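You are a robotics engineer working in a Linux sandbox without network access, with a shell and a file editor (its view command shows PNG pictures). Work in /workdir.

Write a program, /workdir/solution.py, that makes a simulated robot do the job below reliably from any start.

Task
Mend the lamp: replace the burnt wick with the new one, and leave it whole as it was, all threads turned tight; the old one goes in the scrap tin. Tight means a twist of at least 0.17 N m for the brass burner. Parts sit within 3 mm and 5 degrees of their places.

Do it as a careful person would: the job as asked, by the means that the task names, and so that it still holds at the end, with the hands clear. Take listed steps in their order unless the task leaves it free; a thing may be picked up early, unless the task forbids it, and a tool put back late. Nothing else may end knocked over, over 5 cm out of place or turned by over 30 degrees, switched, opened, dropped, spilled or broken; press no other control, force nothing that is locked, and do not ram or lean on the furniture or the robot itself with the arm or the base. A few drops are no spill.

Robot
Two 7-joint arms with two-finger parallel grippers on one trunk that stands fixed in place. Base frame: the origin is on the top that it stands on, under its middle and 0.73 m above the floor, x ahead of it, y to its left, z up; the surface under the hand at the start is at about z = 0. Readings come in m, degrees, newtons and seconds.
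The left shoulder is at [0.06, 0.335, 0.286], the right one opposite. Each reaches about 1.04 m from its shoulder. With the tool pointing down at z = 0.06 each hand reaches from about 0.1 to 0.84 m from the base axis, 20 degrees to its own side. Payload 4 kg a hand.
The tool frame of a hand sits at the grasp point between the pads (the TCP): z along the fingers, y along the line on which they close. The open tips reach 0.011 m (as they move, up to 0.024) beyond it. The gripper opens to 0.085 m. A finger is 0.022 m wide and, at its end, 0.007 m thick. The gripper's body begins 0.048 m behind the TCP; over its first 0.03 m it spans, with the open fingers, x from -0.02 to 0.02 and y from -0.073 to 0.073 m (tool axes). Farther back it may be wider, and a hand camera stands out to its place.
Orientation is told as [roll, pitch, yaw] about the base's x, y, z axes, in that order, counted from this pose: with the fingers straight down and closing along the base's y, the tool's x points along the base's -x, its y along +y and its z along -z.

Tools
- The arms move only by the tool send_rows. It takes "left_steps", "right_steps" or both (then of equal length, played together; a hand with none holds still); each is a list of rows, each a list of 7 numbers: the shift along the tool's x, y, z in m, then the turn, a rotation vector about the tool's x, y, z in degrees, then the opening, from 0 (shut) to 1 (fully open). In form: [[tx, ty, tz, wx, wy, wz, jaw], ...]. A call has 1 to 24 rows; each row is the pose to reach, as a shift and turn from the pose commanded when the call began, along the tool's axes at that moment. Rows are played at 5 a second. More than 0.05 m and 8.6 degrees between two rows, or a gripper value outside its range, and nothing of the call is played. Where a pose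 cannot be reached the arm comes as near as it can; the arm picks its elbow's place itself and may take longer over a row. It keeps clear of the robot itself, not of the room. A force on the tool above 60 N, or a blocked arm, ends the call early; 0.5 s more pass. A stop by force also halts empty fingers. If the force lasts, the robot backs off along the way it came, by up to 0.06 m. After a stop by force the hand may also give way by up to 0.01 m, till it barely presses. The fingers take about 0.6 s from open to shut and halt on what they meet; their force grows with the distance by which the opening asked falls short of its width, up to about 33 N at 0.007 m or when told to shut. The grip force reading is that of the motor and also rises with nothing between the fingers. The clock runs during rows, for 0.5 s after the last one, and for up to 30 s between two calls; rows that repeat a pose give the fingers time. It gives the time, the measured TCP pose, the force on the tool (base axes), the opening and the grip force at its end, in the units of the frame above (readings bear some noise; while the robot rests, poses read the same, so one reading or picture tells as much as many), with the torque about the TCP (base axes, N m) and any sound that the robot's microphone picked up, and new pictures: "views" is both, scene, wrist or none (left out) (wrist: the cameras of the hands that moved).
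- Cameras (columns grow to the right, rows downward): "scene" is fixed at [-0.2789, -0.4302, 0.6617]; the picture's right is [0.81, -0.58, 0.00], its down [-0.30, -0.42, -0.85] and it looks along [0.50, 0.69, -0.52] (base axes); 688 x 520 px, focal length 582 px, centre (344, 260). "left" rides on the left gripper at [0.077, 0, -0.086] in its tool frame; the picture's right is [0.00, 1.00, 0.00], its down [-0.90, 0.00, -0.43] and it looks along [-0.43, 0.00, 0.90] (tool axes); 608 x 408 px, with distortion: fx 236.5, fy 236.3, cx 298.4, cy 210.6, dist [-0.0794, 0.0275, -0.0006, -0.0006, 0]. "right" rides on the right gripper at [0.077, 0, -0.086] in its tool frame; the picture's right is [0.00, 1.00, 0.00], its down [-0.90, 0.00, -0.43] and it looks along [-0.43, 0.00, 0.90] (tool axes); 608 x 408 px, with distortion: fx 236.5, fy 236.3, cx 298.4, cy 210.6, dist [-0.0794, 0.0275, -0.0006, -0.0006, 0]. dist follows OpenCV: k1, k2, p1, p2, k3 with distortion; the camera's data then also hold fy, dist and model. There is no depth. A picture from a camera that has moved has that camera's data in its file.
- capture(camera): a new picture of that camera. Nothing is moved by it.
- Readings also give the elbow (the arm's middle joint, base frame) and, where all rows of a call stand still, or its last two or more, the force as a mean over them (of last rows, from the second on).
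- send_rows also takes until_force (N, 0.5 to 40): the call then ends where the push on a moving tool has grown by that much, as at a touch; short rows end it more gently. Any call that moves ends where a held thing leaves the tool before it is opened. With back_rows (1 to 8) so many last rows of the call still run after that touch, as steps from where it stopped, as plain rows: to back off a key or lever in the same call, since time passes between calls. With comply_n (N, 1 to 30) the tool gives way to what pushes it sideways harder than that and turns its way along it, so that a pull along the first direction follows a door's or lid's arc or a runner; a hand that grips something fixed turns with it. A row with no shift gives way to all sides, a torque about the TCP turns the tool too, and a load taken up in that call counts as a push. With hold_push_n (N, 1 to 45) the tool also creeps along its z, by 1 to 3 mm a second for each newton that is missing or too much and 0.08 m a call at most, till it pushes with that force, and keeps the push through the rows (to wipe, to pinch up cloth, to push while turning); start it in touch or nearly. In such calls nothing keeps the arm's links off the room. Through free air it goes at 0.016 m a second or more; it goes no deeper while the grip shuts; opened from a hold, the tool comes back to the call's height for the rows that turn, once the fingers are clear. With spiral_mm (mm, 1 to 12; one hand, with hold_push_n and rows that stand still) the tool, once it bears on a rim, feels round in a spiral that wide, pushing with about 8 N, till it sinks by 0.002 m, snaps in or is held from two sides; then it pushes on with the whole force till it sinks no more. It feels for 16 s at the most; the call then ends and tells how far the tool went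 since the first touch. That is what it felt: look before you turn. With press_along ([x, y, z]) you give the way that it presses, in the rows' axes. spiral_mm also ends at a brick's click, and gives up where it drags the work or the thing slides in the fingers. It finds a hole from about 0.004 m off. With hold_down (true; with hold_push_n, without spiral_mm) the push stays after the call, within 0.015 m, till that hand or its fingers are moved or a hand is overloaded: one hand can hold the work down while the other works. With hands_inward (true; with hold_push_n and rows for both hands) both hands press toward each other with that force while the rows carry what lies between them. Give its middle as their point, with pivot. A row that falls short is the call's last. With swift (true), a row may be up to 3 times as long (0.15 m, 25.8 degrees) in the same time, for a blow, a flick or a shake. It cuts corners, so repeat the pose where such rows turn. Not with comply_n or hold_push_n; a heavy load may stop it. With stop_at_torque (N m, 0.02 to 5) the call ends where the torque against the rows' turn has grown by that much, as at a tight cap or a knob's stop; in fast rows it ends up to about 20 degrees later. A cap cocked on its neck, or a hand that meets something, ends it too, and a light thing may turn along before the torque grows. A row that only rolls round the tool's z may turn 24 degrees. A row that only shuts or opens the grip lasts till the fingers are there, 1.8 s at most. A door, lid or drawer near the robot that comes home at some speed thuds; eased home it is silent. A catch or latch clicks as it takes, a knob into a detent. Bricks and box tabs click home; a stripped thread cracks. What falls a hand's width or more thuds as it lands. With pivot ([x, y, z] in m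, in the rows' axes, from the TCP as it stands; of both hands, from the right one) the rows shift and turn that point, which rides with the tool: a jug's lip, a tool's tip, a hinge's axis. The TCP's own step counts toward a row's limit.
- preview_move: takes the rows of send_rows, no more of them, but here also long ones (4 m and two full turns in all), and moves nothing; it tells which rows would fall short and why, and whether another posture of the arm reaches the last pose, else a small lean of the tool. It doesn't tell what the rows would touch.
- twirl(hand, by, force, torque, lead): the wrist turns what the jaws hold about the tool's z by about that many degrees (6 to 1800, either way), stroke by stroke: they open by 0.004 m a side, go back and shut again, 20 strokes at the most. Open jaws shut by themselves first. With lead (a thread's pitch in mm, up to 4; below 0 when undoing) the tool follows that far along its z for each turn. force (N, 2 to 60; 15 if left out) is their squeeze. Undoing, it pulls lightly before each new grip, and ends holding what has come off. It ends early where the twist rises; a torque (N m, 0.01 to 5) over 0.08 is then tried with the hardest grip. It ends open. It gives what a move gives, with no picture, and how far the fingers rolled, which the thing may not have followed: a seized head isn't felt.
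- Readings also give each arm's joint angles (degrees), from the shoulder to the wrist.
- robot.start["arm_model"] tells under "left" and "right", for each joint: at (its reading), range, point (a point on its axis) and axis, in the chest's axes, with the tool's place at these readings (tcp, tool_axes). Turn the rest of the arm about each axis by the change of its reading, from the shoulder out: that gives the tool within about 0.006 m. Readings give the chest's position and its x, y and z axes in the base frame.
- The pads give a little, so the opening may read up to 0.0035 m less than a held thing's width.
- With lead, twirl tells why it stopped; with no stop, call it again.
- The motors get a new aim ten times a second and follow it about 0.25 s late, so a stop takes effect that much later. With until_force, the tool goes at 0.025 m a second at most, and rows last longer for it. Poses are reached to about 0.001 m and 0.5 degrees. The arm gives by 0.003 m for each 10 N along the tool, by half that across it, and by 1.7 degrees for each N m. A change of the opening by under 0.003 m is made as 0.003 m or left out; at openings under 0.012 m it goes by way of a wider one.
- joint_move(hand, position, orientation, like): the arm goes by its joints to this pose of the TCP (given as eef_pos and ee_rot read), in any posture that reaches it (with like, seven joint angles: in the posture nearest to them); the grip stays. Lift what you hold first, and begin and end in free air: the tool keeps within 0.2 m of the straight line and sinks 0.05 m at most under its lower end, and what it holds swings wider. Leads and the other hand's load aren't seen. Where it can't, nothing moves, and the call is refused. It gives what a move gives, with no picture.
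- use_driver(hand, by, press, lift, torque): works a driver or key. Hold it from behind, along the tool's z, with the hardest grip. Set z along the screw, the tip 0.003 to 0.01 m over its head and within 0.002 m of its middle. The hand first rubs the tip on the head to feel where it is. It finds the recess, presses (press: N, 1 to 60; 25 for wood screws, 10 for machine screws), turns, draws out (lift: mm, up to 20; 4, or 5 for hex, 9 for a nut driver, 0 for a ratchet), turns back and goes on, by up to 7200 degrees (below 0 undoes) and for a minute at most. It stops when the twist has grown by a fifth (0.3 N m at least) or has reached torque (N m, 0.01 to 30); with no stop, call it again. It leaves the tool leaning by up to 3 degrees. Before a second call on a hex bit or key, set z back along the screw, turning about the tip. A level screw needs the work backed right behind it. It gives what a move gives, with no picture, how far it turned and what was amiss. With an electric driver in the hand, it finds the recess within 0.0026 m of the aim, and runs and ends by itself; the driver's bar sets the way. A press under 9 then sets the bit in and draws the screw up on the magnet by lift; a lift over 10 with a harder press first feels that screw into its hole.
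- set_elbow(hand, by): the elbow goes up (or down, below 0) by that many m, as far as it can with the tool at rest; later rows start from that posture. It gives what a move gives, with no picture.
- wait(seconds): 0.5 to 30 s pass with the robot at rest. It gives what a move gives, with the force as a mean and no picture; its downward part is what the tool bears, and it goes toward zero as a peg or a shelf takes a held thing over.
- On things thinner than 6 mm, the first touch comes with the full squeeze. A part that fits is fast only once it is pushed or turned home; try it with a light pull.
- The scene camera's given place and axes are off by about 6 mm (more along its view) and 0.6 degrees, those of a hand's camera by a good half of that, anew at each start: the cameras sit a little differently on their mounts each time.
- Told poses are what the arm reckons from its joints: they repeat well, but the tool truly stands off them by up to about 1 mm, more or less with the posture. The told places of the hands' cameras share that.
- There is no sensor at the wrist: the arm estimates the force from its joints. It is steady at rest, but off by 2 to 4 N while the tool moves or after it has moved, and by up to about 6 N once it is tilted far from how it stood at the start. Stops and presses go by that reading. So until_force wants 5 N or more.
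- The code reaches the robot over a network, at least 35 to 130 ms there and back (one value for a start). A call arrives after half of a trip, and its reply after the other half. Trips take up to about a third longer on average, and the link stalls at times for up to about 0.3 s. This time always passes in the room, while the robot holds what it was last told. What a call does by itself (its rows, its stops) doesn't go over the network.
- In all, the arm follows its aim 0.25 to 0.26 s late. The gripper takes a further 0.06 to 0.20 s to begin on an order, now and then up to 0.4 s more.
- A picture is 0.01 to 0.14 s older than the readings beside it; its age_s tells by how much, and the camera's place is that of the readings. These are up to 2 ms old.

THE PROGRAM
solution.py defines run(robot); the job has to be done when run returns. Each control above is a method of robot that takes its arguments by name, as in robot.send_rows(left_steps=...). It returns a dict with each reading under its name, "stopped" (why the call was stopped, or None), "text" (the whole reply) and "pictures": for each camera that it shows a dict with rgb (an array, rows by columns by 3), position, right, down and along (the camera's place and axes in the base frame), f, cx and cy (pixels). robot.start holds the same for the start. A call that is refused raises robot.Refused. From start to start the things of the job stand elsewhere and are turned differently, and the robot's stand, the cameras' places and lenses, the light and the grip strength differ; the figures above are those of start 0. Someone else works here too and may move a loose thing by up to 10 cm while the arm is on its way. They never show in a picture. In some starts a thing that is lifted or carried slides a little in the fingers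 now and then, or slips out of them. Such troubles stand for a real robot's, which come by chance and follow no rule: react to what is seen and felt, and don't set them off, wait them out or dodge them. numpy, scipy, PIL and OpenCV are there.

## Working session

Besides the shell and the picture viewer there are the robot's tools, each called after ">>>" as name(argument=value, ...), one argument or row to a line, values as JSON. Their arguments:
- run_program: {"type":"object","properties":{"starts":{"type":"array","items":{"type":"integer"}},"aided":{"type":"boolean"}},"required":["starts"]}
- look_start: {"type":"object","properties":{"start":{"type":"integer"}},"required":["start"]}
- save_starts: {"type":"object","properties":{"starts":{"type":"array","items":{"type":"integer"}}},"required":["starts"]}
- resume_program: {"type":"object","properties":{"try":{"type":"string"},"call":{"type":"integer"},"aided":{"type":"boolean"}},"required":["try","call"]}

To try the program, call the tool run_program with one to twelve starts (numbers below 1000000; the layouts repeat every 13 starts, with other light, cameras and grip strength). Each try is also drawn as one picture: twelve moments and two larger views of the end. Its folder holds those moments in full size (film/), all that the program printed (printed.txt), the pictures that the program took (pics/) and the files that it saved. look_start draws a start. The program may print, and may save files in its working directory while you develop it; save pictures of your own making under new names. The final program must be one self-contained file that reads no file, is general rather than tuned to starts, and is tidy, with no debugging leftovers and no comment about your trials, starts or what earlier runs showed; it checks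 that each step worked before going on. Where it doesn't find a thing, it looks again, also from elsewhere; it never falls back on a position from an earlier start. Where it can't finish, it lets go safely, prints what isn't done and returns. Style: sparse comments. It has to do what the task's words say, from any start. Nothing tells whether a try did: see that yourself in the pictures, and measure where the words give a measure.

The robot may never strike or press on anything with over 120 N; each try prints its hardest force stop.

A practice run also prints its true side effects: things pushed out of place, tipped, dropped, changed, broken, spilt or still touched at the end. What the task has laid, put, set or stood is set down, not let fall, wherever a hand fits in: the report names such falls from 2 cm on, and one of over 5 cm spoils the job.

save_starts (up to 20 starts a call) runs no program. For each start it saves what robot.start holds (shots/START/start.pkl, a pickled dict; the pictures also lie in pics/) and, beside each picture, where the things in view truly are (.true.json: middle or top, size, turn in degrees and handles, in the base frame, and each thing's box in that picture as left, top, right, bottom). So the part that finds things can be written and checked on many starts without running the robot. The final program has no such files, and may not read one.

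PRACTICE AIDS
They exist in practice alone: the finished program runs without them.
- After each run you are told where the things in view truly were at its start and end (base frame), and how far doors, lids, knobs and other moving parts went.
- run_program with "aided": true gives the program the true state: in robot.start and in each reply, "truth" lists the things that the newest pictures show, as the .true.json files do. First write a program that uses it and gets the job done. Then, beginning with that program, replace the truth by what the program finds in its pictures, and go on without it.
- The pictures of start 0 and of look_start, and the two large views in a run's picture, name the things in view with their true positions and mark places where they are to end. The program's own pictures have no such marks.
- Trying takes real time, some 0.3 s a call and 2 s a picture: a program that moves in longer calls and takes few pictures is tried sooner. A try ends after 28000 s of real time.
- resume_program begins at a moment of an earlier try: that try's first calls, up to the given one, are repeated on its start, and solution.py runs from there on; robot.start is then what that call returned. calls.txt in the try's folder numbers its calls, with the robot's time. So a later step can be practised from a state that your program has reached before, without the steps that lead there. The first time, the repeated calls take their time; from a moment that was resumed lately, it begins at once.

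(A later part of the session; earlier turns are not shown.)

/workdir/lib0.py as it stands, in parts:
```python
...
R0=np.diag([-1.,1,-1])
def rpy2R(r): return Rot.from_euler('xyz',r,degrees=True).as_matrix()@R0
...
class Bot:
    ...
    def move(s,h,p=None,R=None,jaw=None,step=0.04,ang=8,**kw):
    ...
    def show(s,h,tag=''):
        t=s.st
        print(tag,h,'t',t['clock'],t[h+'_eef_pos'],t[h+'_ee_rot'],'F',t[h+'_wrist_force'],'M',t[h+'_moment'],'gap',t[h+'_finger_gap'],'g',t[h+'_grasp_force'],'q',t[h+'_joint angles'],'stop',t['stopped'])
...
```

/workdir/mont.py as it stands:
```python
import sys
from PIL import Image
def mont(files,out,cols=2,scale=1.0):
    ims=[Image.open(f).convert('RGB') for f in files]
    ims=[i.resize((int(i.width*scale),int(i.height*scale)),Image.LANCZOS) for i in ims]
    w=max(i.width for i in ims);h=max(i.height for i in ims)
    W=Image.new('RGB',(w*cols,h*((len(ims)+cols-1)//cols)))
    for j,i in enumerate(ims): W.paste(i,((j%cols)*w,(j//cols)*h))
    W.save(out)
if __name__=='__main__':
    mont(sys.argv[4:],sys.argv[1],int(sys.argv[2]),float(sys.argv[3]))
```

>>> resume_program(
  try="runs/004_start0",
  call=30,
  aided=true,
)

```text
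start 0: the program ran to its end; ended at 152 s after 29 calls; force stops 0; side effects: paraffin burner is still touched; picture: runs/005_start0/film.png
truly, at the start (base frame, m): oil lamp base middle [0.122, 0.166, 0.081], turned -65.0 degrees; new wick middle [0.242, 0.047, 0.023], turned 43.0 degrees; glass chimney middle [0.122, 0.166, 0.203], turned -65.0 degrees; brass burner middle [0.122, 0.166, 0.135], turned -65.0 degrees; burnt wick middle [0.122, 0.166, 0.143], turned -65.0 degrees; paraffin scrap top [0.193, -0.07, 0.004], turned -56.0 degrees; lamp leaflet middle [0.454, 0.276, 0.133], turned -99.0 degrees
truly, at the end (base frame, m): oil lamp base middle [0.122, 0.166, 0.081], turned -64.0 degrees; new wick middle [0.242, 0.047, 0.023], turned 43.0 degrees; glass chimney middle [0.28, 0.13, 0.075], turned -65.0 degrees; brass burner middle [0.123, 0.166, 0.143], turned 14.0 degrees; burnt wick middle [0.122, 0.166, 0.143], turned -64.0 degrees; paraffin scrap top [0.193, -0.07, 0.004], turned -56.0 degrees; scrap tin middle [0.193, -0.07, 0.013], turned -56.0 degrees; lamp leaflet middle [0.454, 0.276, 0.133], turned -99.0 degrees
143], -64.0, 0)]
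 right t 42.1 [0.1224, 0.1653, 0.1385] [0.0, 0.2, 59.8] F [2.4, -6.6, 7.8] M [-0.01, 0.11, 0.15] gap 0.0509 g 32.2 q [51.0, 49.5, -58.6, 88.5, 44.3, 67.8, 121.6] stop None
     [('oil la', [0.122, 0.166, 0.081], -64.0, 0), ('brass ', [0.122, 0.166, 0.135], 25.0, 0), ('burnt ', [0.122, 0.166, 0.143], -64.0, 0)]
 right t 43.8 [0.1227, 0.1653, 0.1386] [0.0, 0.0, 89.9] F [4.7, -7.8, 9.1] M [-0.23, 0.22, -0.03] gap 0.0509 g 33.0 q [49.0, 52.7, -64.8, 88.6, 49.5, 71.2, 148.1] stop None
     [('oil la', [0.122, 0.166, 0.081], -64.0, 0), ('brass ', [0.122, 0.166, 0.136], 55.0, 0), ('burnt ', [0.122, 0.166, 0.143], -64.0, 0)]
 right t 73.8 [0.1228, 0.1658, 0.1401] [0.0, 0.0, 89.9] F [2.5, 1.0, 1.6] M [-0.22, 0.36, -0.09] gap 0.0749 g 0.0 q [49.4, 51.9, -63.4, 88.4, 48.3, 70.5, 149.0] stop None
['clock: 73.8', 'left_eef_pos: [0.357, 0.4882, 0.4341]'] {'stopped': None, 'clock': 73.8, 'fingers rolled': -180.0, 'strokes': 3}
     [('oil la', [0.122, 0.166, 0.081], -64.0, 0), ('brass ', [0.122, 0.166, 0.136], -125.0, 0), ('burnt ', [0.122, 0.166, 0.143], -64.0, 0)]
 right t 104.4 [0.1227, 0.1662, 0.1408] [-0.5, 0.0, 89.5] F [1.2, 1.5, -1.0] M [-0.24, 0.2, -0.1] gap 0.0749 g 0.1 q [50.1, 51.1, -62.1, 88.3, 47.6, 70.1, 148.9] stop None
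['clock: 104.4', 'left_eef_pos: [0.357, 0.4882, 0.4341]'] {'stopped': None, 'clock': 104.4, 'fingers rolled': -180.0, 'strokes': 3}
     [('oil la', [0.122, 0.166, 0.081], -64.0, 0), ('brass ', [0.122, 0.166, 0.137], 54.0, 0), ('burnt ', [0.122, 0.166, 0.143], -64.0, 0)]
 right t 134.7 [0.1228, 0.1665, 0.142] [0.2, -0.4, 89.3] F [1.0, -0.9, 0.0] M [0.2, 0.03, -0.03] gap 0.0749 g 0.1 q [49.6, 50.7, -61.9, 88.6, 46.8, 69.2, 149.5] stop None
['clock: 134.7', 'left_eef_pos: [0.357, 0.4882, 0.4341]'] {'stopped': None, 'clock': 134.7, 'fingers rolled': -180.0, 'strokes': 3}
     [('oil la', [0.122, 0.166, 0.081], -64.0, 0), ('brass ', [0.122, 0.166, 0.138], -126.0, 0), ('burnt ', [0.122, 0.166, 0.143], -64.0, 0)]
 right t 151.9 [0.123, 0.1659, 0.1474] [0.2, -0.5, 109.3] F [1.5, 0.3, 0.1] M [0.02, 0.1, -0.07] gap 0.0509 g 32.9 q [48.1, 52.6, -66.4, 88.3, 49.6, 72.1, 167.5] stop it has come off its thread and is still held
['clock: 151.9', 'left_eef_pos: [0.357, 0.4882, 0.4341]'] {'stopped': 'it has come off its thread and is still held', 'clock': 151.9, 'fingers rolled': -140.0, 'strokes': 2}
     [('oil la', [0.122, 0.166, 0.081], -64.0, 0), ('brass ', [0.123, 0.166, 0.143], 14.0, 1), ('burnt ', [0.122, 0.166, 0.143], -64.0, 0)]
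```

```bash
cd /workdir; cut -c1-175 runs/005_start0/printed.txt | head -20; cat runs/005_start0/calls.txt | tail -12; python3 mont.py tmp/a.png 2 1.3 $(ls runs/005_start0/pics/*_right.png | tail -2)
```

```text
 right t 31.1 [0.122, 0.167, 0.1385] [0.0, -0.2, -30.3] F [1.8, 0.7, 0.6] M [-0.09, 0.17, 0.09] gap 0.0851 g 0.0 q [61.0, 41.1, -36.9, 88.7, 27.4, 59.6, 44.4] stop None
grip right t 33.0 [0.122, 0.1668, 0.1381] [0.1, -0.2, -30.3] F [1.3, 0.0, 1.3] M [-0.01, 0.21, 0.09] gap 0.0509 g 32.0 q [61.0, 41.1, -36.9, 88.8, 27.5, 59.4, 44.4] stop None
     [('oil la', [0.122, 0.166, 0.081], -65.0, 0), ('brass ', [0.122, 0.166, 0.135], -65.0, 0), ('burnt ', [0.122, 0.166, 0.143], -65.0, 0)]
 right t 34.0 [0.122, 0.166, 0.1382] [0.1, 0.3, -27.4] F [0.4, 2.8, 0.9] M [-0.09, 0.18, -0.15] gap 0.0509 g 32.6 q [60.2, 41.1, -37.8, 89.2, 27.8, 59.1, 47.0] stop None
     [('oil la', [0.122, 0.166, 0.081], -64.0, 0), ('brass ', [0.122, 0.166, 0.135], -62.0, 0), ('burnt ', [0.122, 0.166, 0.143], -64.0, 0)]
 right t 35.0 [0.1221, 0.1659, 0.1382] [0.1, -0.1, -23.9] F [-0.2, 1.2, 0.9] M [0.12, 0.3, -0.28] gap 0.0509 g 32.0 q [60.1, 41.5, -38.6, 89.0, 28.7, 59.7, 49.8] stop None
     [('oil la', [0.122, 0.166, 0.081], -64.0, 0), ('brass ', [0.122, 0.166, 0.135], -59.0, 0), ('burnt ', [0.122, 0.166, 0.143], -64.0, 0)]
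 right t 35.9 [0.1221, 0.1658, 0.1382] [0.0, -0.1, -20.1] F [1.2, 0.1, 0.2] M [0.05, 0.22, -0.19] gap 0.0509 g 32.2 q [59.6, 41.8, -39.5, 88.9, 29.4, 60.0, 53.0] stop None
     [('oil la', [0.122, 0.166, 0.081], -64.0, 0), ('brass ', [0.122, 0.166, 0.135], -55.0, 0), ('burnt ', [0.122, 0.166, 0.143], -64.0, 0)]
 right t 36.8 [0.1221, 0.1658, 0.1382] [0.0, -0.1, -14.9] F [1.7, -0.5, 2.3] M [-0.02, 0.17, -0.13] gap 0.0509 g 32.0 q [58.9, 42.2, -40.8, 88.9, 30.4, 60.4, 57.4] stop None
     [('oil la', [0.122, 0.166, 0.081], -64.0, 0), ('brass ', [0.122, 0.166, 0.135], -50.0, 0), ('burnt ', [0.122, 0.166, 0.143], -64.0, 0)]
 right t 37.9 [0.1221, 0.1657, 0.1382] [0.0, -0.1, -9.9] F [1.7, -1.0, 3.0] M [0.07, 0.24, -0.1] gap 0.0509 g 32.3 q [58.2, 42.6, -42.1, 88.9, 31.4, 60.8, 61.6] stop None
     [('oil la', [0.122, 0.166, 0.081], -64.0, 0), ('brass ', [0.122, 0.166, 0.135], -45.0, 0), ('burnt ', [0.122, 0.166, 0.143], -64.0, 0)]
 right t 39.0 [0.1221, 0.1656, 0.1383] [0.0, 0.0, 0.0] F [1.3, -2.8, 4.4] M [0.24, 0.03, 0.04] gap 0.0509 g 31.9 q [57.0, 43.5, -44.6, 88.9, 33.3, 61.6, 70.1] stop None
     [('oil la', [0.122, 0.166, 0.081], -64.0, 0), ('brass ', [0.122, 0.166, 0.135], -35.0, 0), ('burnt ', [0.122, 0.166, 0.143], -64.0, 0)]
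 right t 40.5 [0.1222, 0.1654, 0.1384] [0.0, 0.2, 30.4] F [2.0, -4.4, 4.6] M [-0.15, 0.28, 0.06] gap 0.0509 g 32.7 q [53.6, 46.4, -52.0, 88.7, 39.0, 64.5, 96.2] stop None
     [('oil la', [0.122, 0.166, 0.081], -64.0, 0), ('brass ', [0.122, 0.166, 0.135], -5.0, 0), ('burnt ', [0.122, 0.166, 0.143], -64.0, 0)]
 right t 42.1 [0.1224, 0.1653, 0.1385] [0.0, 0.2, 59.8] F [2.4, -6.6, 7.8] M [-0.01, 0.11, 0.15] gap 0.0509 g 32.2 q [51.0, 49.5, -58.6, 88.5, 44.3, 67.8, 121.6] stop None
     [('oil la', [0.122, 0.166, 0.081], -64.0, 0), ('brass ', [0.122, 0.166, 0.135], 25.0, 0), ('burnt ', [0.122, 0.166, 0.143], -64.0, 0)]
 right t 43.8 [0.1227, 0.1653, 0.1386] [0.0, 0.0, 89.9] F [4.7, -7.8, 9.1] M [-0.23, 0.22, -0.03] gap 0.0509 g 33.0 q [49.0, 52.7, -64.8, 88.6, 49.5, 71.2, 148.1] stop None
48 42.1 s send_rows
49 42.2 s capture
50 43.8 s send_rows
51 43.9 s capture
52 73.8 s twirl
53 73.9 s capture
54 104.4 s twirl
55 104.5 s capture
56 134.7 s twirl
57 134.8 s capture
58 151.9 s twirl
59 152.0 s capture
```

View /workdir/tmp/a.png

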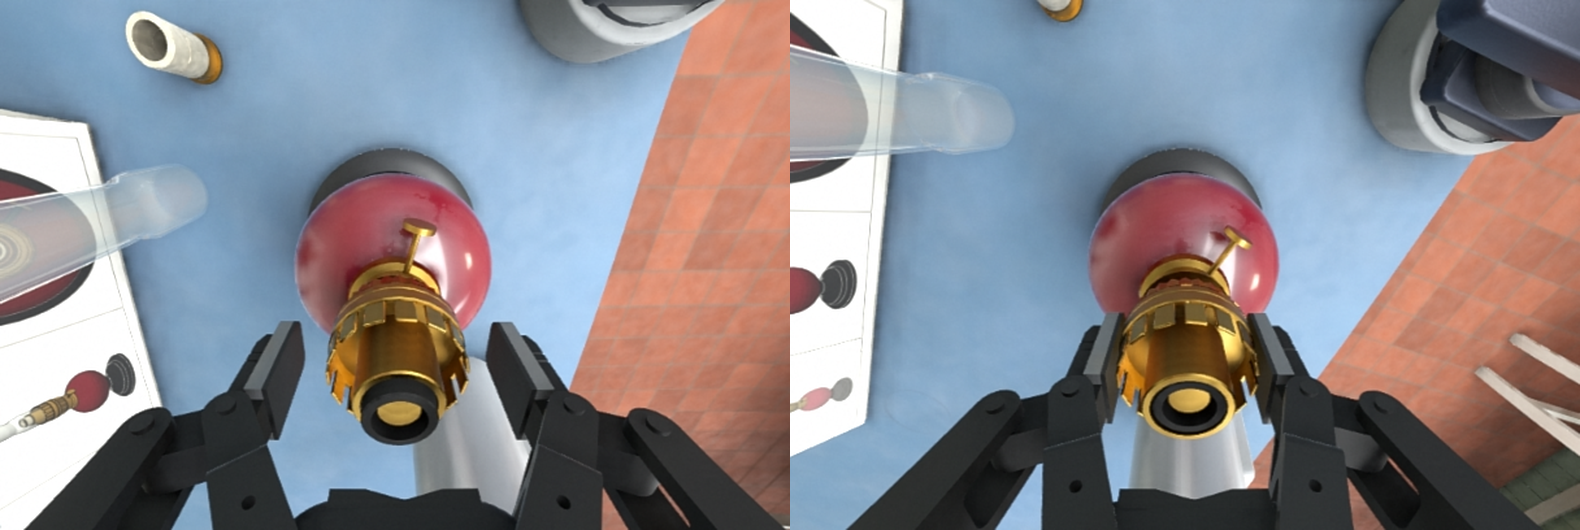

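```bash
cd /workdir; cat >> lib0.py <<'EOF'
def pt(st,names=('oil lamp base','brass burner','burnt wick','new wick')):
    print('    ',[(t['name'][:6],t['centre'],t['yaw'],t['tilt']) for t in st.get('truth',[]) if t['name'] in names])
EOF
cat lib0.py > solution.py; cat >> solution.py <<'EOF'
def run(robot):
    b=Bot(robot)
    h='right'; L=np.array([0.122,0.166]); R=rpy2R([0,0,90]); b.jaw[h]=0
    b.move(h,[*L,0.22],rpy2R([0,0,109]),step=0.01); b.show(h)
    pt(robot.capture(camera=h))
    B=np.array([0.30,0.0])
    b.move(h,[*L,0.26],R)
    b.move(h,[0.2,0.02,0.26],R)
    b.move(h,[*B,0.26],R)
    b.move(h,[*B,0.04],R); b.show(h)
    b.move(h,[*B,0.015],R,until_force=6); b.show(h)
    b.move(h,jaw=1)
    pt(robot.capture(camera=h))
    b.move(h,[*B,0.1],R)
    pt(robot.capture(camera=h))
    b.move(h,[*B,0.26],R)
    b.move(h,[0.2,0.02,0.26],R)
    b.move(h,[*L,0.22],R)
    pt(robot.capture(camera=h))
    b.move(h,[*L,0.16],R,jaw=0.6)
    pt(robot.capture(camera=h))
    b.move(h,jaw=0); b.show(h,'grip')
    for z in (0.163,0.17,0.18,0.22):
        b.move(h,[*L,z],R,step=0.01); b.show(h)
        pt(robot.capture(camera=h))
    T=np.array([0.193,-0.07])
    b.move(h,[*T,0.22],R)
    b.move(h,[*T,0.06],R)
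    b.move(h,[*T,0.03],R,until_force=6); b.show(h)
    b.move(h,jaw=0.6)
    pt(robot.capture(camera=h))
    b.move(h,[*T,0.22],R,jaw=0.6)
    b.move(h,[*L,0.22],R,jaw=1)
    pt(robot.capture(camera=h))
    b.move(h,[*L,0.15],R)
    pt(robot.capture(camera=h))
    b.move(h,[*L,0.22],R)
    b.move(h,[0.122,0.05,0.22],rpy2R([45,0,0])@rpy2R([0,0,90])@R0 if False else Rot.from_euler('x',45,degrees=True).as_matrix()@R); b.show(h)
    b.move(h,[0.122,0.12,0.12],Rot.from_euler('x',45,degrees=True).as_matrix()@R); b.show(h)
    pt(robot.capture(camera=h))
EOF
sed -i 's/    b.move(h,\[0.122,0.12,0.12\].*//' solution.py
```

```text
(no output)
```

>>> resume_program(
  try="runs/005_start0",
  call=58,
  aided=true,
)

```text
start 0: the program ran to its end; ended at 195 s after 39 calls; force stops 0; side effects: none; picture: runs/006_start0/film.png
truly, at the start (base frame, m): oil lamp base middle [0.122, 0.166, 0.081], turned -65.0 degrees; new wick middle [0.242, 0.047, 0.023], turned 43.0 degrees; glass chimney middle [0.122, 0.166, 0.203], turned -65.0 degrees; brass burner middle [0.122, 0.166, 0.135], turned -65.0 degrees; burnt wick middle [0.122, 0.166, 0.143], turned -65.0 degrees; paraffin scrap top [0.193, -0.07, 0.004], turned -56.0 degrees; lamp leaflet middle [0.454, 0.276, 0.133], turned -99.0 degrees
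truly, at the end (base frame, m): oil lamp base middle [0.122, 0.166, 0.081], turned -64.0 degrees; new wick middle [0.242, 0.047, 0.023], turned 43.0 degrees; glass chimney middle [0.28, 0.13, 0.075], turned -65.0 degrees; brass burner middle [0.3, 0.0, 0.023], turned -6.0 degrees; burnt wick middle [0.193, -0.07, 0.027], turned -64.0 degrees; paraffin scrap top [0.193, -0.07, 0.004], turned -56.0 degrees; scrap tin middle [0.193, -0.07, 0.013], turned -56.0 degrees; lamp leaflet middle [0.454, 0.276, 0.133], turned -99.0 degrees
urnt ', [0.122, 0.166, 0.145], -64.0, 0)]
 right t 175.8 [0.1223, 0.1658, 0.1699] [0.0, 0.0, 90.0] F [5.0, -1.1, -1.3] M [-0.15, 0.37, -0.28] gap 0.0228 g 33.0 q [47.1, 54.3, -72.9, 86.0, 52.3, 78.6, 146.4] stop None
     [('oil la', [0.122, 0.166, 0.081], -64.0, 0), ('new wi', [0.242, 0.047, 0.023], 43.0, 0), ('brass ', [0.3, 0.0, 0.023], -6.0, 0), ('burnt ', [0.122, 0.166, 0.152], -64.0, 0)]
 right t 176.9 [0.1223, 0.1658, 0.1798] [0.0, 0.0, 90.0] F [4.5, -1.0, -0.2] M [-0.06, 0.28, -0.16] gap 0.0228 g 32.6 q [47.1, 53.5, -73.3, 85.1, 51.5, 79.7, 146.9] stop None
     [('oil la', [0.122, 0.166, 0.081], -64.0, 0), ('new wi', [0.242, 0.047, 0.023], 43.0, 0), ('brass ', [0.3, 0.0, 0.023], -6.0, 0), ('burnt ', [0.122, 0.167, 0.163], -64.0, 0)]
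 right t 178.7 [0.1201, 0.167, 0.2207] [0.0, 0.0, 90.0] F [2.7, -0.9, -0.4] M [0.24, 0.37, -0.02] gap 0.0228 g 32.8 q [47.5, 50.7, -74.9, 81.0, 48.7, 84.3, 149.1] stop None
     [('oil la', [0.122, 0.166, 0.081], -64.0, 0), ('new wi', [0.242, 0.047, 0.023], 43.0, 0), ('brass ', [0.3, 0.0, 0.023], -6.0, 0), ('burnt ', [0.12, 0.167, 0.203], -64.0, 0)]
STOPPED stopped in row 1 (right hand): the force on the tool changed by as much as was asked; the commanded pose now lies on the row's line, as far along as the tool got
 right t 184.8 [0.1931, -0.0705, 0.0446] [0.0, 0.1, 90.0] F [1.6, 0.9, 1.6] M [-0.18, 0.26, 0.04] gap 0.0228 g 32.9 q [17.4, 53.9, -70.1, 133.1, 72.2, 52.9, 132.0] stop stopped in row 1 (right hand): the force on the tool changed by as much as was asked; the commanded pose now lies on the row's line, as far along as the tool got
     [('oil la', [0.122, 0.166, 0.081], -64.0, 0), ('new wi', [0.242, 0.047, 0.023], 43.0, 0), ('brass ', [0.3, 0.0, 0.023], -6.0, 0), ('burnt ', [0.193, -0.07, 0.027], -64.0, 0)]
     [('oil la', [0.122, 0.166, 0.081], -64.0, 0), ('new wi', [0.242, 0.047, 0.023], 43.0, 0), ('brass ', [0.3, 0.0, 0.023], -6.0, 0), ('burnt ', [0.193, -0.07, 0.027], -64.0, 0)]
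     [('oil la', [0.122, 0.166, 0.081], -64.0, 0), ('new wi', [0.242, 0.047, 0.023], 43.0, 0), ('brass ', [0.3, 0.0, 0.023], -6.0, 0), ('burnt ', [0.193, -0.07, 0.027], -64.0, 0)]
 right t 195.2 [0.1213, 0.0523, 0.2197] [0.0, -44.3, 89.9] F [1.4, 2.3, -0.6] M [-0.24, 0.14, 0.22] gap 0.0847 g 0.1 q [-0.1, 32.7, -96.6, 144.9, 111.5, 30.1, 84.7] stop None
     [('oil la', [0.122, 0.166, 0.081], -64.0, 0), ('new wi', [0.242, 0.047, 0.023], 43.0, 0), ('brass ', [0.3, 0.0, 0.023], -6.0, 0), ('burnt ', [0.193, -0.07, 0.027], -64.0, 0)]
```

```bash
cd /workdir; cut -c1-140 runs/006_start0/printed.txt | grep right | head -8; ls runs/006_start0/pics/ | grep png | tr '\n' ' '; tail -8 runs/006_start0/calls.txt; python3 mont.py tmp/a.png 3 1.1 $(ls runs/006_start0/pics/*_right.png | tail -12 | sed -n '2p;4p;7p;9p;11p;12p')
```

```text
 right t 154.1 [0.1223, 0.1661, 0.2206] [-0.1, -0.2, 109.3] F [2.2, -0.2, -1.4] M [-0.08, 0.32, -0.15] gap 0.0509 g 32.4 q [48.1, 47.6, -69.
 right t 161.7 [0.3008, -0.0014, 0.0401] [0.0, -0.1, 90.1] F [2.3, 0.1, 0.7] M [-0.11, 0.31, -0.06] gap 0.0509 g 32.9 q [12.2, 64.4, -72.7, 
STOPPED stopped in row 1 (right hand): the force on the tool changed by as much as was asked; the commanded pose now lies on the row's line,
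 right t 163.3 [0.3003, -0.0003, 0.0267] [0.0, -0.1, 90.2] F [1.0, 0.4, 0.8] M [-0.04, 0.08, 0.05] gap 0.0505 g 32.6 q [12.7, 66.0, -71.7, 1
grip right t 174.1 [0.1223, 0.1654, 0.1606] [0.1, -0.1, 89.6] F [2.0, 1.0, 0.0] M [-0.25, 0.17, -0.03] gap 0.0228 g 33.3 q [47.1, 54.9, -72.
 right t 174.9 [0.1223, 0.1656, 0.1627] [0.1, -0.1, 90.1] F [1.3, 0.6, 0.1] M [-0.2, 0.1, -0.14] gap 0.0228 g 32.6 q [47.0, 54.8, -72.6, 86.
 right t 175.8 [0.1223, 0.1658, 0.1699] [0.0, 0.0, 90.0] F [5.0, -1.1, -1.3] M [-0.15, 0.37, -0.28] gap 0.0228 g 33.0 q [47.1, 54.3, -72.9, 
 right t 176.9 [0.1223, 0.1658, 0.1798] [0.0, 0.0, 90.0] F [4.5, -1.0, -0.2] M [-0.06, 0.28, -0.16] gap 0.0228 g 32.6 q [47.1, 53.5, -73.3, 
073_right.png 081_right.png 083_right.png 088_right.png 090_right.png 093_right.png 095_right.png 097_right.png 099_right.png 105_right.png 108_right.png 110_right.png 114_right.png 90 187.6 s send_rows
91 189.8 s send_rows
92 189.9 s capture
93 190.9 s send_rows
94 191.1 s capture
95 192.8 s send_rows
96 195.2 s send_rows
97 195.3 s capture
```

View /workdir/tmp/a.png

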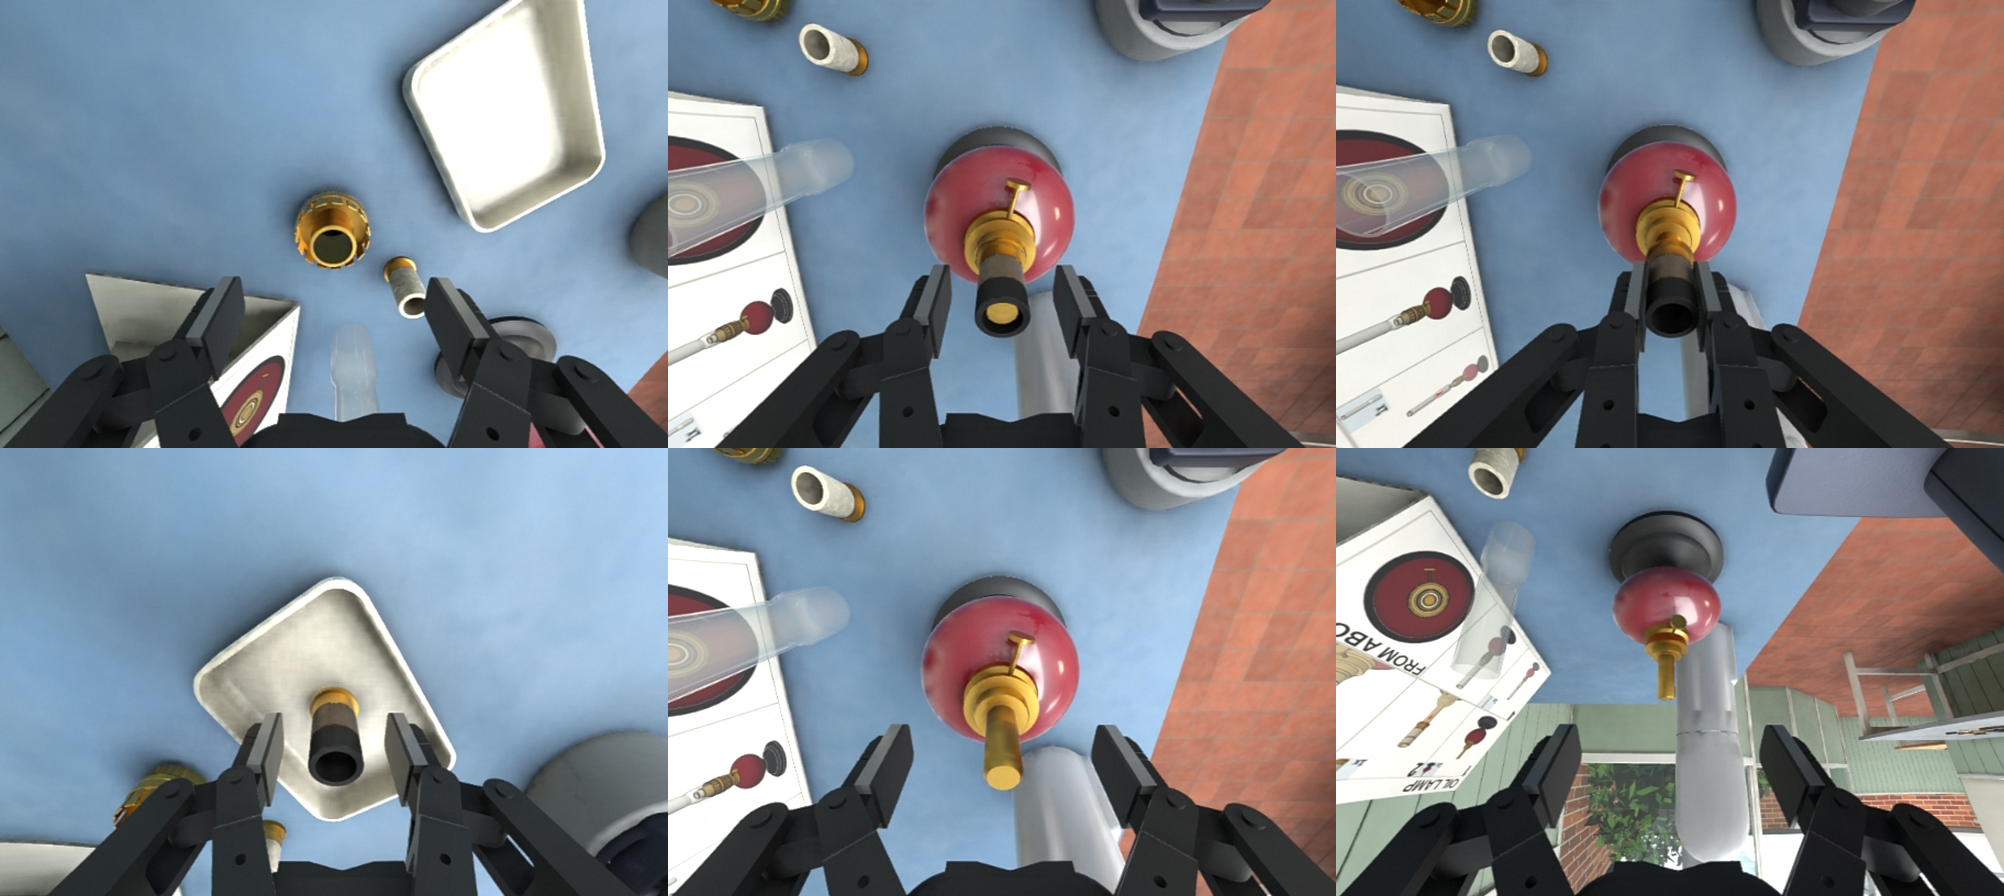

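```bash
cd /workdir; cat >> lib0.py <<'EOF'
def extra(st): print('   ',{k:v for k,v in st.items() if not k.startswith(('left','right_','chest','truth','pict','text','clock','right joints'))})
EOF
cat lib0.py > solution.py; cat >> solution.py <<'EOF'
def run(robot):
    b=Bot(robot)
    h='right'; L=np.array([0.122,0.166]); R=rpy2R([0,0,90])
    W=np.array([0.242,0.047]); B=np.array([0.30,0.0])
    b.move(h,[*W,0.22],R,jaw=0.6)
    b.move(h,[*W,0.040],R)
    b.move(h,jaw=0); b.show(h,'grip')
    pt(robot.capture(camera=h))
    b.move(h,[*W,0.24],R)
    b.move(h,[*L,0.24],R)
    b.move(h,[*L,0.207],R,step=0.01); b.show(h)
    pt(robot.capture(camera=h))
    b.move(h,[*L,0.155],R,until_force=6); b.show(h)
    pt(robot.capture(camera=h))
    b.move(h,jaw=0.6)
    b.move(h,[*L,0.24],R,jaw=0.6)
    pt(robot.capture(camera=h))
    b.move(h,[0.2,0.02,0.26],R,jaw=1)
    b.move(h,[*B,0.26],R)
    b.move(h,[*B,0.026],R)
    b.move(h,jaw=0); b.show(h,'grip')
    b.move(h,[*B,0.26],R)
    b.move(h,[0.2,0.02,0.26],R)
    b.move(h,[*L,0.24],R)
    b.move(h,[*L,0.2],R,step=0.01); b.show(h)
    pt(robot.capture(camera=h))
    b.move(h,[*L,0.135],R,until_force=6); b.show(h)
    pt(robot.capture(camera=h))
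    for i in range(6):
        b.st=robot.twirl(hand=h,by=360,force=20,lead=2,torque=0.25); b.show(h); extra(b.st)
        pt(robot.capture(camera=h))
        if b.st['stopped']: break
EOF
```

```text
(no output)
```

>>> resume_program(
  try="runs/006_start0",
  call=92,
  aided=true,
)

```text
start 0: the program ran to its end; ended at 250 s after 26 calls; force stops 0; side effects: paraffin burner on the floor; picture: runs/007_start0/film.png
truly, at the start (base frame, m): oil lamp base middle [0.122, 0.166, 0.081], turned -65.0 degrees; new wick middle [0.242, 0.047, 0.023], turned 43.0 degrees; glass chimney middle [0.122, 0.166, 0.203], turned -65.0 degrees; brass burner middle [0.122, 0.166, 0.135], turned -65.0 degrees; burnt wick middle [0.122, 0.166, 0.143], turned -65.0 degrees; paraffin scrap top [0.193, -0.07, 0.004], turned -56.0 degrees; lamp leaflet middle [0.454, 0.276, 0.133], turned -99.0 degrees
truly, at the end (base frame, m): oil lamp base middle [0.122, 0.166, 0.081], turned -64.0 degrees; new wick middle [0.122, 0.166, 0.143], turned 17.0 degrees; glass chimney middle [0.28, 0.13, 0.075], turned -65.0 degrees; brass burner middle [0.204, 1.361, -0.705], turned 72.0 degrees; burnt wick middle [0.193, -0.07, 0.027], turned -64.0 degrees; paraffin scrap top [0.193, -0.07, 0.004], turned -56.0 degrees; scrap tin middle [0.193, -0.07, 0.013], turned -56.0 degrees; lamp leaflet middle [0.454, 0.276, 0.133], turned -99.0 degrees
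ar along as the tool got
 right t 204.6 [0.1225, 0.166, 0.1623] [0.0, 0.0, 90.1] F [2.3, -0.9, 1.5] M [0.03, 0.42, 0.07] gap 0.022 g 32.9 q [47.6, 53.6, -70.6, 86.6, 51.3, 76.5, 147.1] stop stopped in row 2 (right hand): the force on the tool changed by as much as was asked; the commanded pose now lies on the row's line, as far along as the tool got
     [('oil la', [0.122, 0.166, 0.081], -64.0, 0), ('new wi', [0.122, 0.166, 0.143], 45.0, 0), ('brass ', [0.3, 0.0, 0.023], -6.0, 0), ('burnt ', [0.193, -0.07, 0.027], -64.0, 0)]
     [('oil la', [0.122, 0.166, 0.081], -64.0, 0), ('new wi', [0.122, 0.166, 0.143], 45.0, 0), ('brass ', [0.3, 0.0, 0.023], -6.0, 0), ('burnt ', [0.193, -0.07, 0.027], -64.0, 0)]
grip right t 216.2 [0.3015, -0.0007, 0.0265] [-0.1, 0.0, 90.0] F [1.4, 1.5, 0.9] M [-0.26, 0.13, 0.07] gap 0.0505 g 32.2 q [13.0, 65.2, -70.7, 112.3, 72.3, 64.1, 153.1] stop None
STOPPED stopped in row 6 (right hand): the held thing left the tool; the commanded pose is now the measured one
 right t 222.7 [0.122, 0.1648, 0.1991] [0.2, -0.2, 89.9] F [1.5, 2.2, 0.8] M [-0.27, 0.11, 0.12] gap 0.0 g 26.6 q [46.7, 52.2, -74.6, 83.8, 50.2, 81.5, 147.8] stop None
     [('oil la', [0.122, 0.166, 0.081], -64.0, 0), ('new wi', [0.122, 0.166, 0.143], 45.0, 0), ('brass ', [0.204, 1.361, -0.705], 72.0, 90), ('burnt ', [0.193, -0.07, 0.027], -64.0, 0)]
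STOPPED stopped in row 1 (right hand): the force on the tool changed by as much as was asked; the commanded pose now lies on the row's line, as far along as the tool got
 right t 224.3 [0.1227, 0.1656, 0.1898] [-0.2, 0.0, 89.9] F [1.7, 0.8, 2.0] M [-0.14, 0.11, 0.17] gap 0.0 g 23.3 q [47.2, 52.8, -73.6, 84.2, 50.9, 80.8, 147.4] stop stopped in row 1 (right hand): the force on the tool changed by as much as was asked; the commanded pose now lies on the row's line, as far along as the tool got
     [('oil la', [0.122, 0.166, 0.081], -64.0, 0), ('new wi', [0.122, 0.166, 0.143], 45.0, 0), ('brass ', [0.204, 1.361, -0.705], 72.0, 90), ('burnt ', [0.193, -0.07, 0.027], -64.0, 0)]
 right t 249.3 [0.1224, 0.1663, 0.1901] [-0.2, -0.5, -39.9] F [1.9, 0.8, 0.7] M [-0.17, 0.17, 0.1] gap 0.0 g 27.3 q [59.2, 38.3, -40.8, 84.1, 26.2, 67.7, 35.9] stop the grip shut on nothing
    {'stopped': 'the grip shut on nothing', 'fingers rolled': 310.0, 'strokes': 2}
     [('oil la', [0.122, 0.166, 0.081], -64.0, 0), ('new wi', [0.122, 0.166, 0.143], 17.0, 0), ('brass ', [0.204, 1.361, -0.705], 72.0, 90), ('burnt ', [0.193, -0.07, 0.027], -64.0, 0)]
```

```bash
cd /workdir; cut -c1-230 runs/007_start0/printed.txt | sed "s/('oil la', \[0.122, 0.166, 0.081\],/(base/; s/('burnt .*//" | head -24; tail -22 runs/007_start0/calls.txt | tr '\n' ';'
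```

```text
grip right t 194.7 [0.2409, 0.0467, 0.0398] [0.0, 0.0, 90.1] F [2.2, 0.9, -0.4] M [-0.05, 0.32, 0.12] gap 0.0224 g 32.8 q [25.2, 60.1, -66.3, 110.1, 66.3, 60.1, 147.7] stop None
     [(base -64.0, 0), ('new wi', [0.241, 0.047, 0.023], 44.0, 0), ('brass ', [0.3, 0.0, 0.023], -6.0, 0), 
 right t 201.6 [0.1215, 0.1659, 0.2081] [0.0, 0.0, 90.1] F [2.2, -0.2, 0.7] M [0.14, 0.2, 0.0] gap 0.022 g 32.7 q [47.6, 50.2, -72.3, 82.5, 47.8, 81.4, 149.8] stop None
     [(base -64.0, 0), ('new wi', [0.121, 0.166, 0.189], 45.0, 0), ('brass ', [0.3, 0.0, 0.023], -6.0, 0), 
STOPPED stopped in row 2 (right hand): the force on the tool changed by as much as was asked; the commanded pose now lies on the row's line, as far along as the tool got
 right t 204.6 [0.1225, 0.166, 0.1623] [0.0, 0.0, 90.1] F [2.3, -0.9, 1.5] M [0.03, 0.42, 0.07] gap 0.022 g 32.9 q [47.6, 53.6, -70.6, 86.6, 51.3, 76.5, 147.1] stop stopped in row 2 (right hand): the force on the tool changed by a
     [(base -64.0, 0), ('new wi', [0.122, 0.166, 0.143], 45.0, 0), ('brass ', [0.3, 0.0, 0.023], -6.0, 0), 
     [(base -64.0, 0), ('new wi', [0.122, 0.166, 0.143], 45.0, 0), ('brass ', [0.3, 0.0, 0.023], -6.0, 0), 
grip right t 216.2 [0.3015, -0.0007, 0.0265] [-0.1, 0.0, 90.0] F [1.4, 1.5, 0.9] M [-0.26, 0.13, 0.07] gap 0.0505 g 32.2 q [13.0, 65.2, -70.7, 112.3, 72.3, 64.1, 153.1] stop None
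STOPPED stopped in row 6 (right hand): the held thing left the tool; the commanded pose is now the measured one
 right t 222.7 [0.122, 0.1648, 0.1991] [0.2, -0.2, 89.9] F [1.5, 2.2, 0.8] M [-0.27, 0.11, 0.12] gap 0.0 g 26.6 q [46.7, 52.2, -74.6, 83.8, 50.2, 81.5, 147.8] stop None
     [(base -64.0, 0), ('new wi', [0.122, 0.166, 0.143], 45.0, 0), ('brass ', [0.204, 1.361, -0.705], 72.0, 90), 
STOPPED stopped in row 1 (right hand): the force on the tool changed by as much as was asked; the commanded pose now lies on the row's line, as far along as the tool got
 right t 224.3 [0.1227, 0.1656, 0.1898] [-0.2, 0.0, 89.9] F [1.7, 0.8, 2.0] M [-0.14, 0.11, 0.17] gap 0.0 g 23.3 q [47.2, 52.8, -73.6, 84.2, 50.9, 80.8, 147.4] stop stopped in row 1 (right hand): the force on the tool changed by a
     [(base -64.0, 0), ('new wi', [0.122, 0.166, 0.143], 45.0, 0), ('brass ', [0.204, 1.361, -0.705], 72.0, 90), 
 right t 249.3 [0.1224, 0.1663, 0.1901] [-0.2, -0.5, -39.9] F [1.9, 0.8, 0.7] M [-0.17, 0.17, 0.1] gap 0.0 g 27.3 q [59.2, 38.3, -40.8, 84.1, 26.2, 67.7, 35.9] stop the grip shut on nothing
    {'stopped': 'the grip shut on nothing', 'fingers rolled': 310.0, 'strokes': 2}
     [(base -64.0, 0), ('new wi', [0.122, 0.166, 0.143], 17.0, 0), ('brass ', [0.204, 1.361, -0.705], 72.0, 90), 
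97 197.6 s send_rows;98 199.4 s send_rows;99 201.6 s send_rows;100 201.7 s capture;101 204.6 s send_rows;102 204.7 s capture;103 205.9 s send_rows;104 207.7 s send_rows;105 207.8 s capture;106 209.6 s send_rows;107 211.6 s send_rows;108 214.1 s send_rows;109 216.2 s send_rows;110 218.0 s send_rows;111 219.3 s send_rows;112 221.1 s send_rows;113 222.7 s send_rows;114 222.8 s capture;115 224.3 s send_rows;116 224.4 s capture;117 249.3 s twirl;118 249.5 s capture;
```

View /workdir/runs/007_start0/film.png

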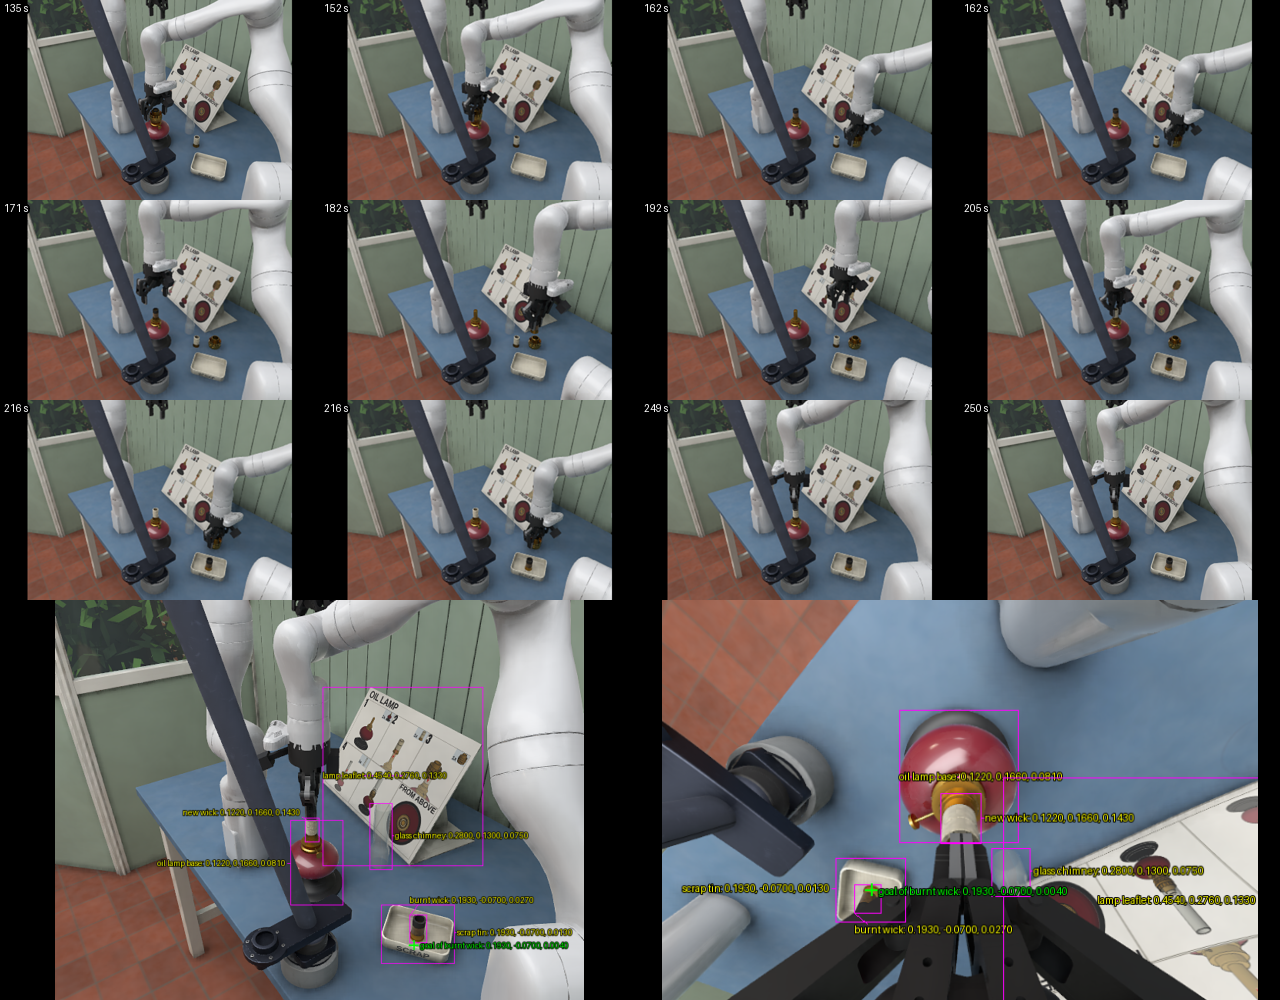

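```bash
cd /workdir; cat lib0.py > solution.py; cat >> solution.py <<'EOF'
def run(robot):
    b=Bot(robot)
    h='right'; R=rpy2R([0,0,90]); B=np.array([0.30,0.0]); b.jaw[h]=0
    pt(robot.capture(camera=h),('brass burner',))
    b.move(h,[*B,0.26],R); b.show(h); extra(b.st)
    for i in range(4):
        pt(robot.capture(camera=h),('brass burner',))
    b.st=robot.wait(seconds=0.5); extra(b.st)
    pt(robot.capture(camera='scene'),('brass burner',))
EOF
```

```text
(no output)
```

>>> resume_program(
  try="runs/007_start0",
  call=109,
  aided=true,
)

```text
start 0: the program ran to its end; ended at 220 s after 8 calls; force stops 0; side effects: paraffin burner is still touched; picture: runs/008_start0/film.png
truly, at the start (base frame, m): oil lamp base middle [0.122, 0.166, 0.081], turned -65.0 degrees; new wick middle [0.242, 0.047, 0.023], turned 43.0 degrees; glass chimney middle [0.122, 0.166, 0.203], turned -65.0 degrees; brass burner middle [0.122, 0.166, 0.135], turned -65.0 degrees; burnt wick middle [0.122, 0.166, 0.143], turned -65.0 degrees; paraffin scrap top [0.193, -0.07, 0.004], turned -56.0 degrees; lamp leaflet middle [0.454, 0.276, 0.133], turned -99.0 degrees
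truly, at the end (base frame, m): oil lamp base middle [0.122, 0.166, 0.081], turned -64.0 degrees; new wick middle [0.122, 0.166, 0.143], turned 45.0 degrees; glass chimney middle [0.28, 0.13, 0.075], turned -65.0 degrees; brass burner middle [0.3, 0.001, 0.26], turned -6.0 degrees; burnt wick middle [0.193, -0.07, 0.027], turned -64.0 degrees; paraffin scrap top [0.193, -0.07, 0.004], turned -56.0 degrees; scrap tin middle [0.193, -0.07, 0.013], turned -56.0 degrees; lamp leaflet middle [0.454, 0.276, 0.133], turned -99.0 degrees
     [('brass ', [0.301, 0.0, 0.023], -6.0, 0)]
 right t 218.1 [0.2998, 0.0001, 0.2592] [0.1, 0.2, 90.0] F [2.4, 1.9, 0.5] M [-0.32, 0.24, 0.04] gap 0.0505 g 33.0 q [6.6, 47.2, -91.3, 94.6, 47.2, 87.9, 169.2] stop None
    {'stopped': None}
     [('brass ', [0.3, 0.001, 0.26], -6.0, 0)]
     [('brass ', [0.3, 0.001, 0.26], -6.0, 0)]
     [('brass ', [0.3, 0.001, 0.26], -6.0, 0)]
     [('brass ', [0.3, 0.001, 0.26], -6.0, 0)]
    {'stopped': None}
     [('brass ', [0.3, 0.001, 0.26], -6.0, 0)]
```

```bash
cd /workdir; python3 mont.py tmp/a.png 3 0.9 $(ls runs/008_start0/pics/*_right.png | tail -5 | head -3)
```

```text
(no output)
```

View /workdir/tmp/a.png

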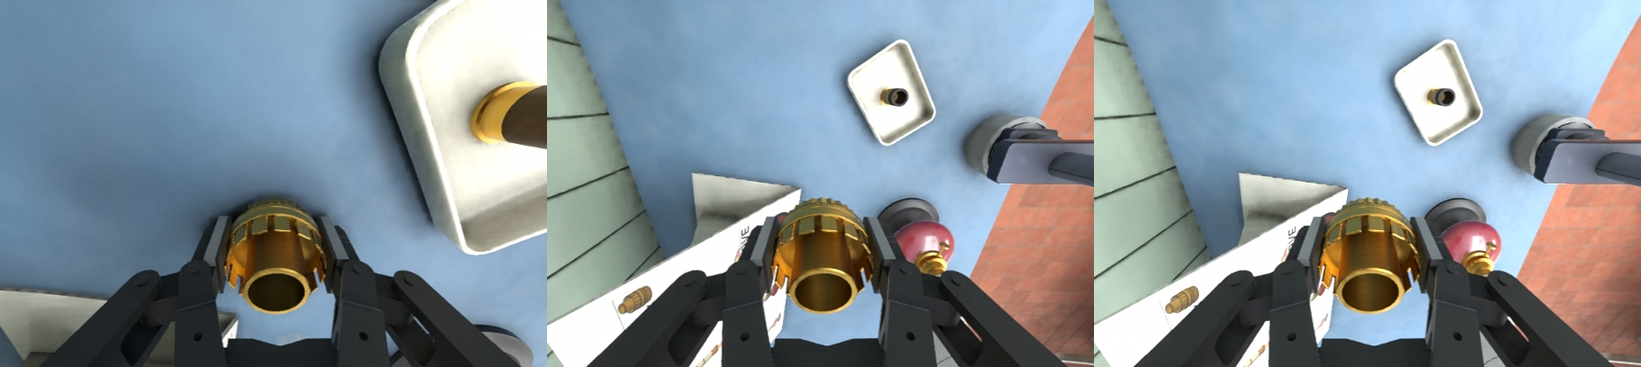

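```bash
cd /workdir; ls runs/008_start0/pics; python3 -c "
from PIL import Image
import glob,json
f=sorted(glob.glob('runs/008_start0/pics/*_right.png'))[-5:]
for x in f: print(x,json.load(open(x[:-3]+'json'))['position'])
W=Image.new('RGB',(1440,640))
for i,x in enumerate(f[:2]):
    W.paste(Image.open(x).crop((215,200,395,360)).resize((720,640),Image.LANCZOS),(720*i,0))
W.save('tmp/a.png')
"
cat lib0.py > solution.py; cat >> solution.py <<'EOF'
def run(robot):
    b=Bot(robot)
    h='right'; L=np.array([0.122,0.166]); R=rpy2R([0,0,90]); B=np.array([0.30,0.0]); b.jaw[h]=0
    N=('brass burner',)
    b.show(h); pt(b.st,N)
    for p,s in (([*B,0.26],.04),([0.2,0.02,0.26],.04),([*L,0.24],.04),([*L,0.2],.01)):
        b.move(h,p,R,step=s); b.show(h); extra(b.st)
        pt(robot.capture(camera=h),N)
    if b.st['right_finger_gap']<0.04: return
    b.move(h,[*L,0.135],R,until_force=6); b.show(h)
    pt(robot.capture(camera=h))
    for i in range(6):
        b.st=robot.twirl(hand=h,by=360,force=20,lead=2,torque=0.25); b.show(h); extra(b.st)
        pt(robot.capture(camera=h),('brass burner','oil lamp base'))
        if b.st['stopped']: break
EOF
```

```text
132_right.json
132_right.png
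134_right.json
134_right.png
135_right.json
135_right.png
136_right.json
136_right.png
137_right.json
137_right.png
139_scene.json
139_scene.png
runs/008_start0/pics/132_right.png [0.3027, -0.0775, 0.109]
runs/008_start0/pics/134_right.png [0.3012, -0.0761, 0.3456]
runs/008_start0/pics/135_right.png [0.3012, -0.0761, 0.3457]
runs/008_start0/pics/136_right.png [0.3012, -0.0761, 0.3457]
runs/008_start0/pics/137_right.png [0.3012, -0.0761, 0.3457]
```

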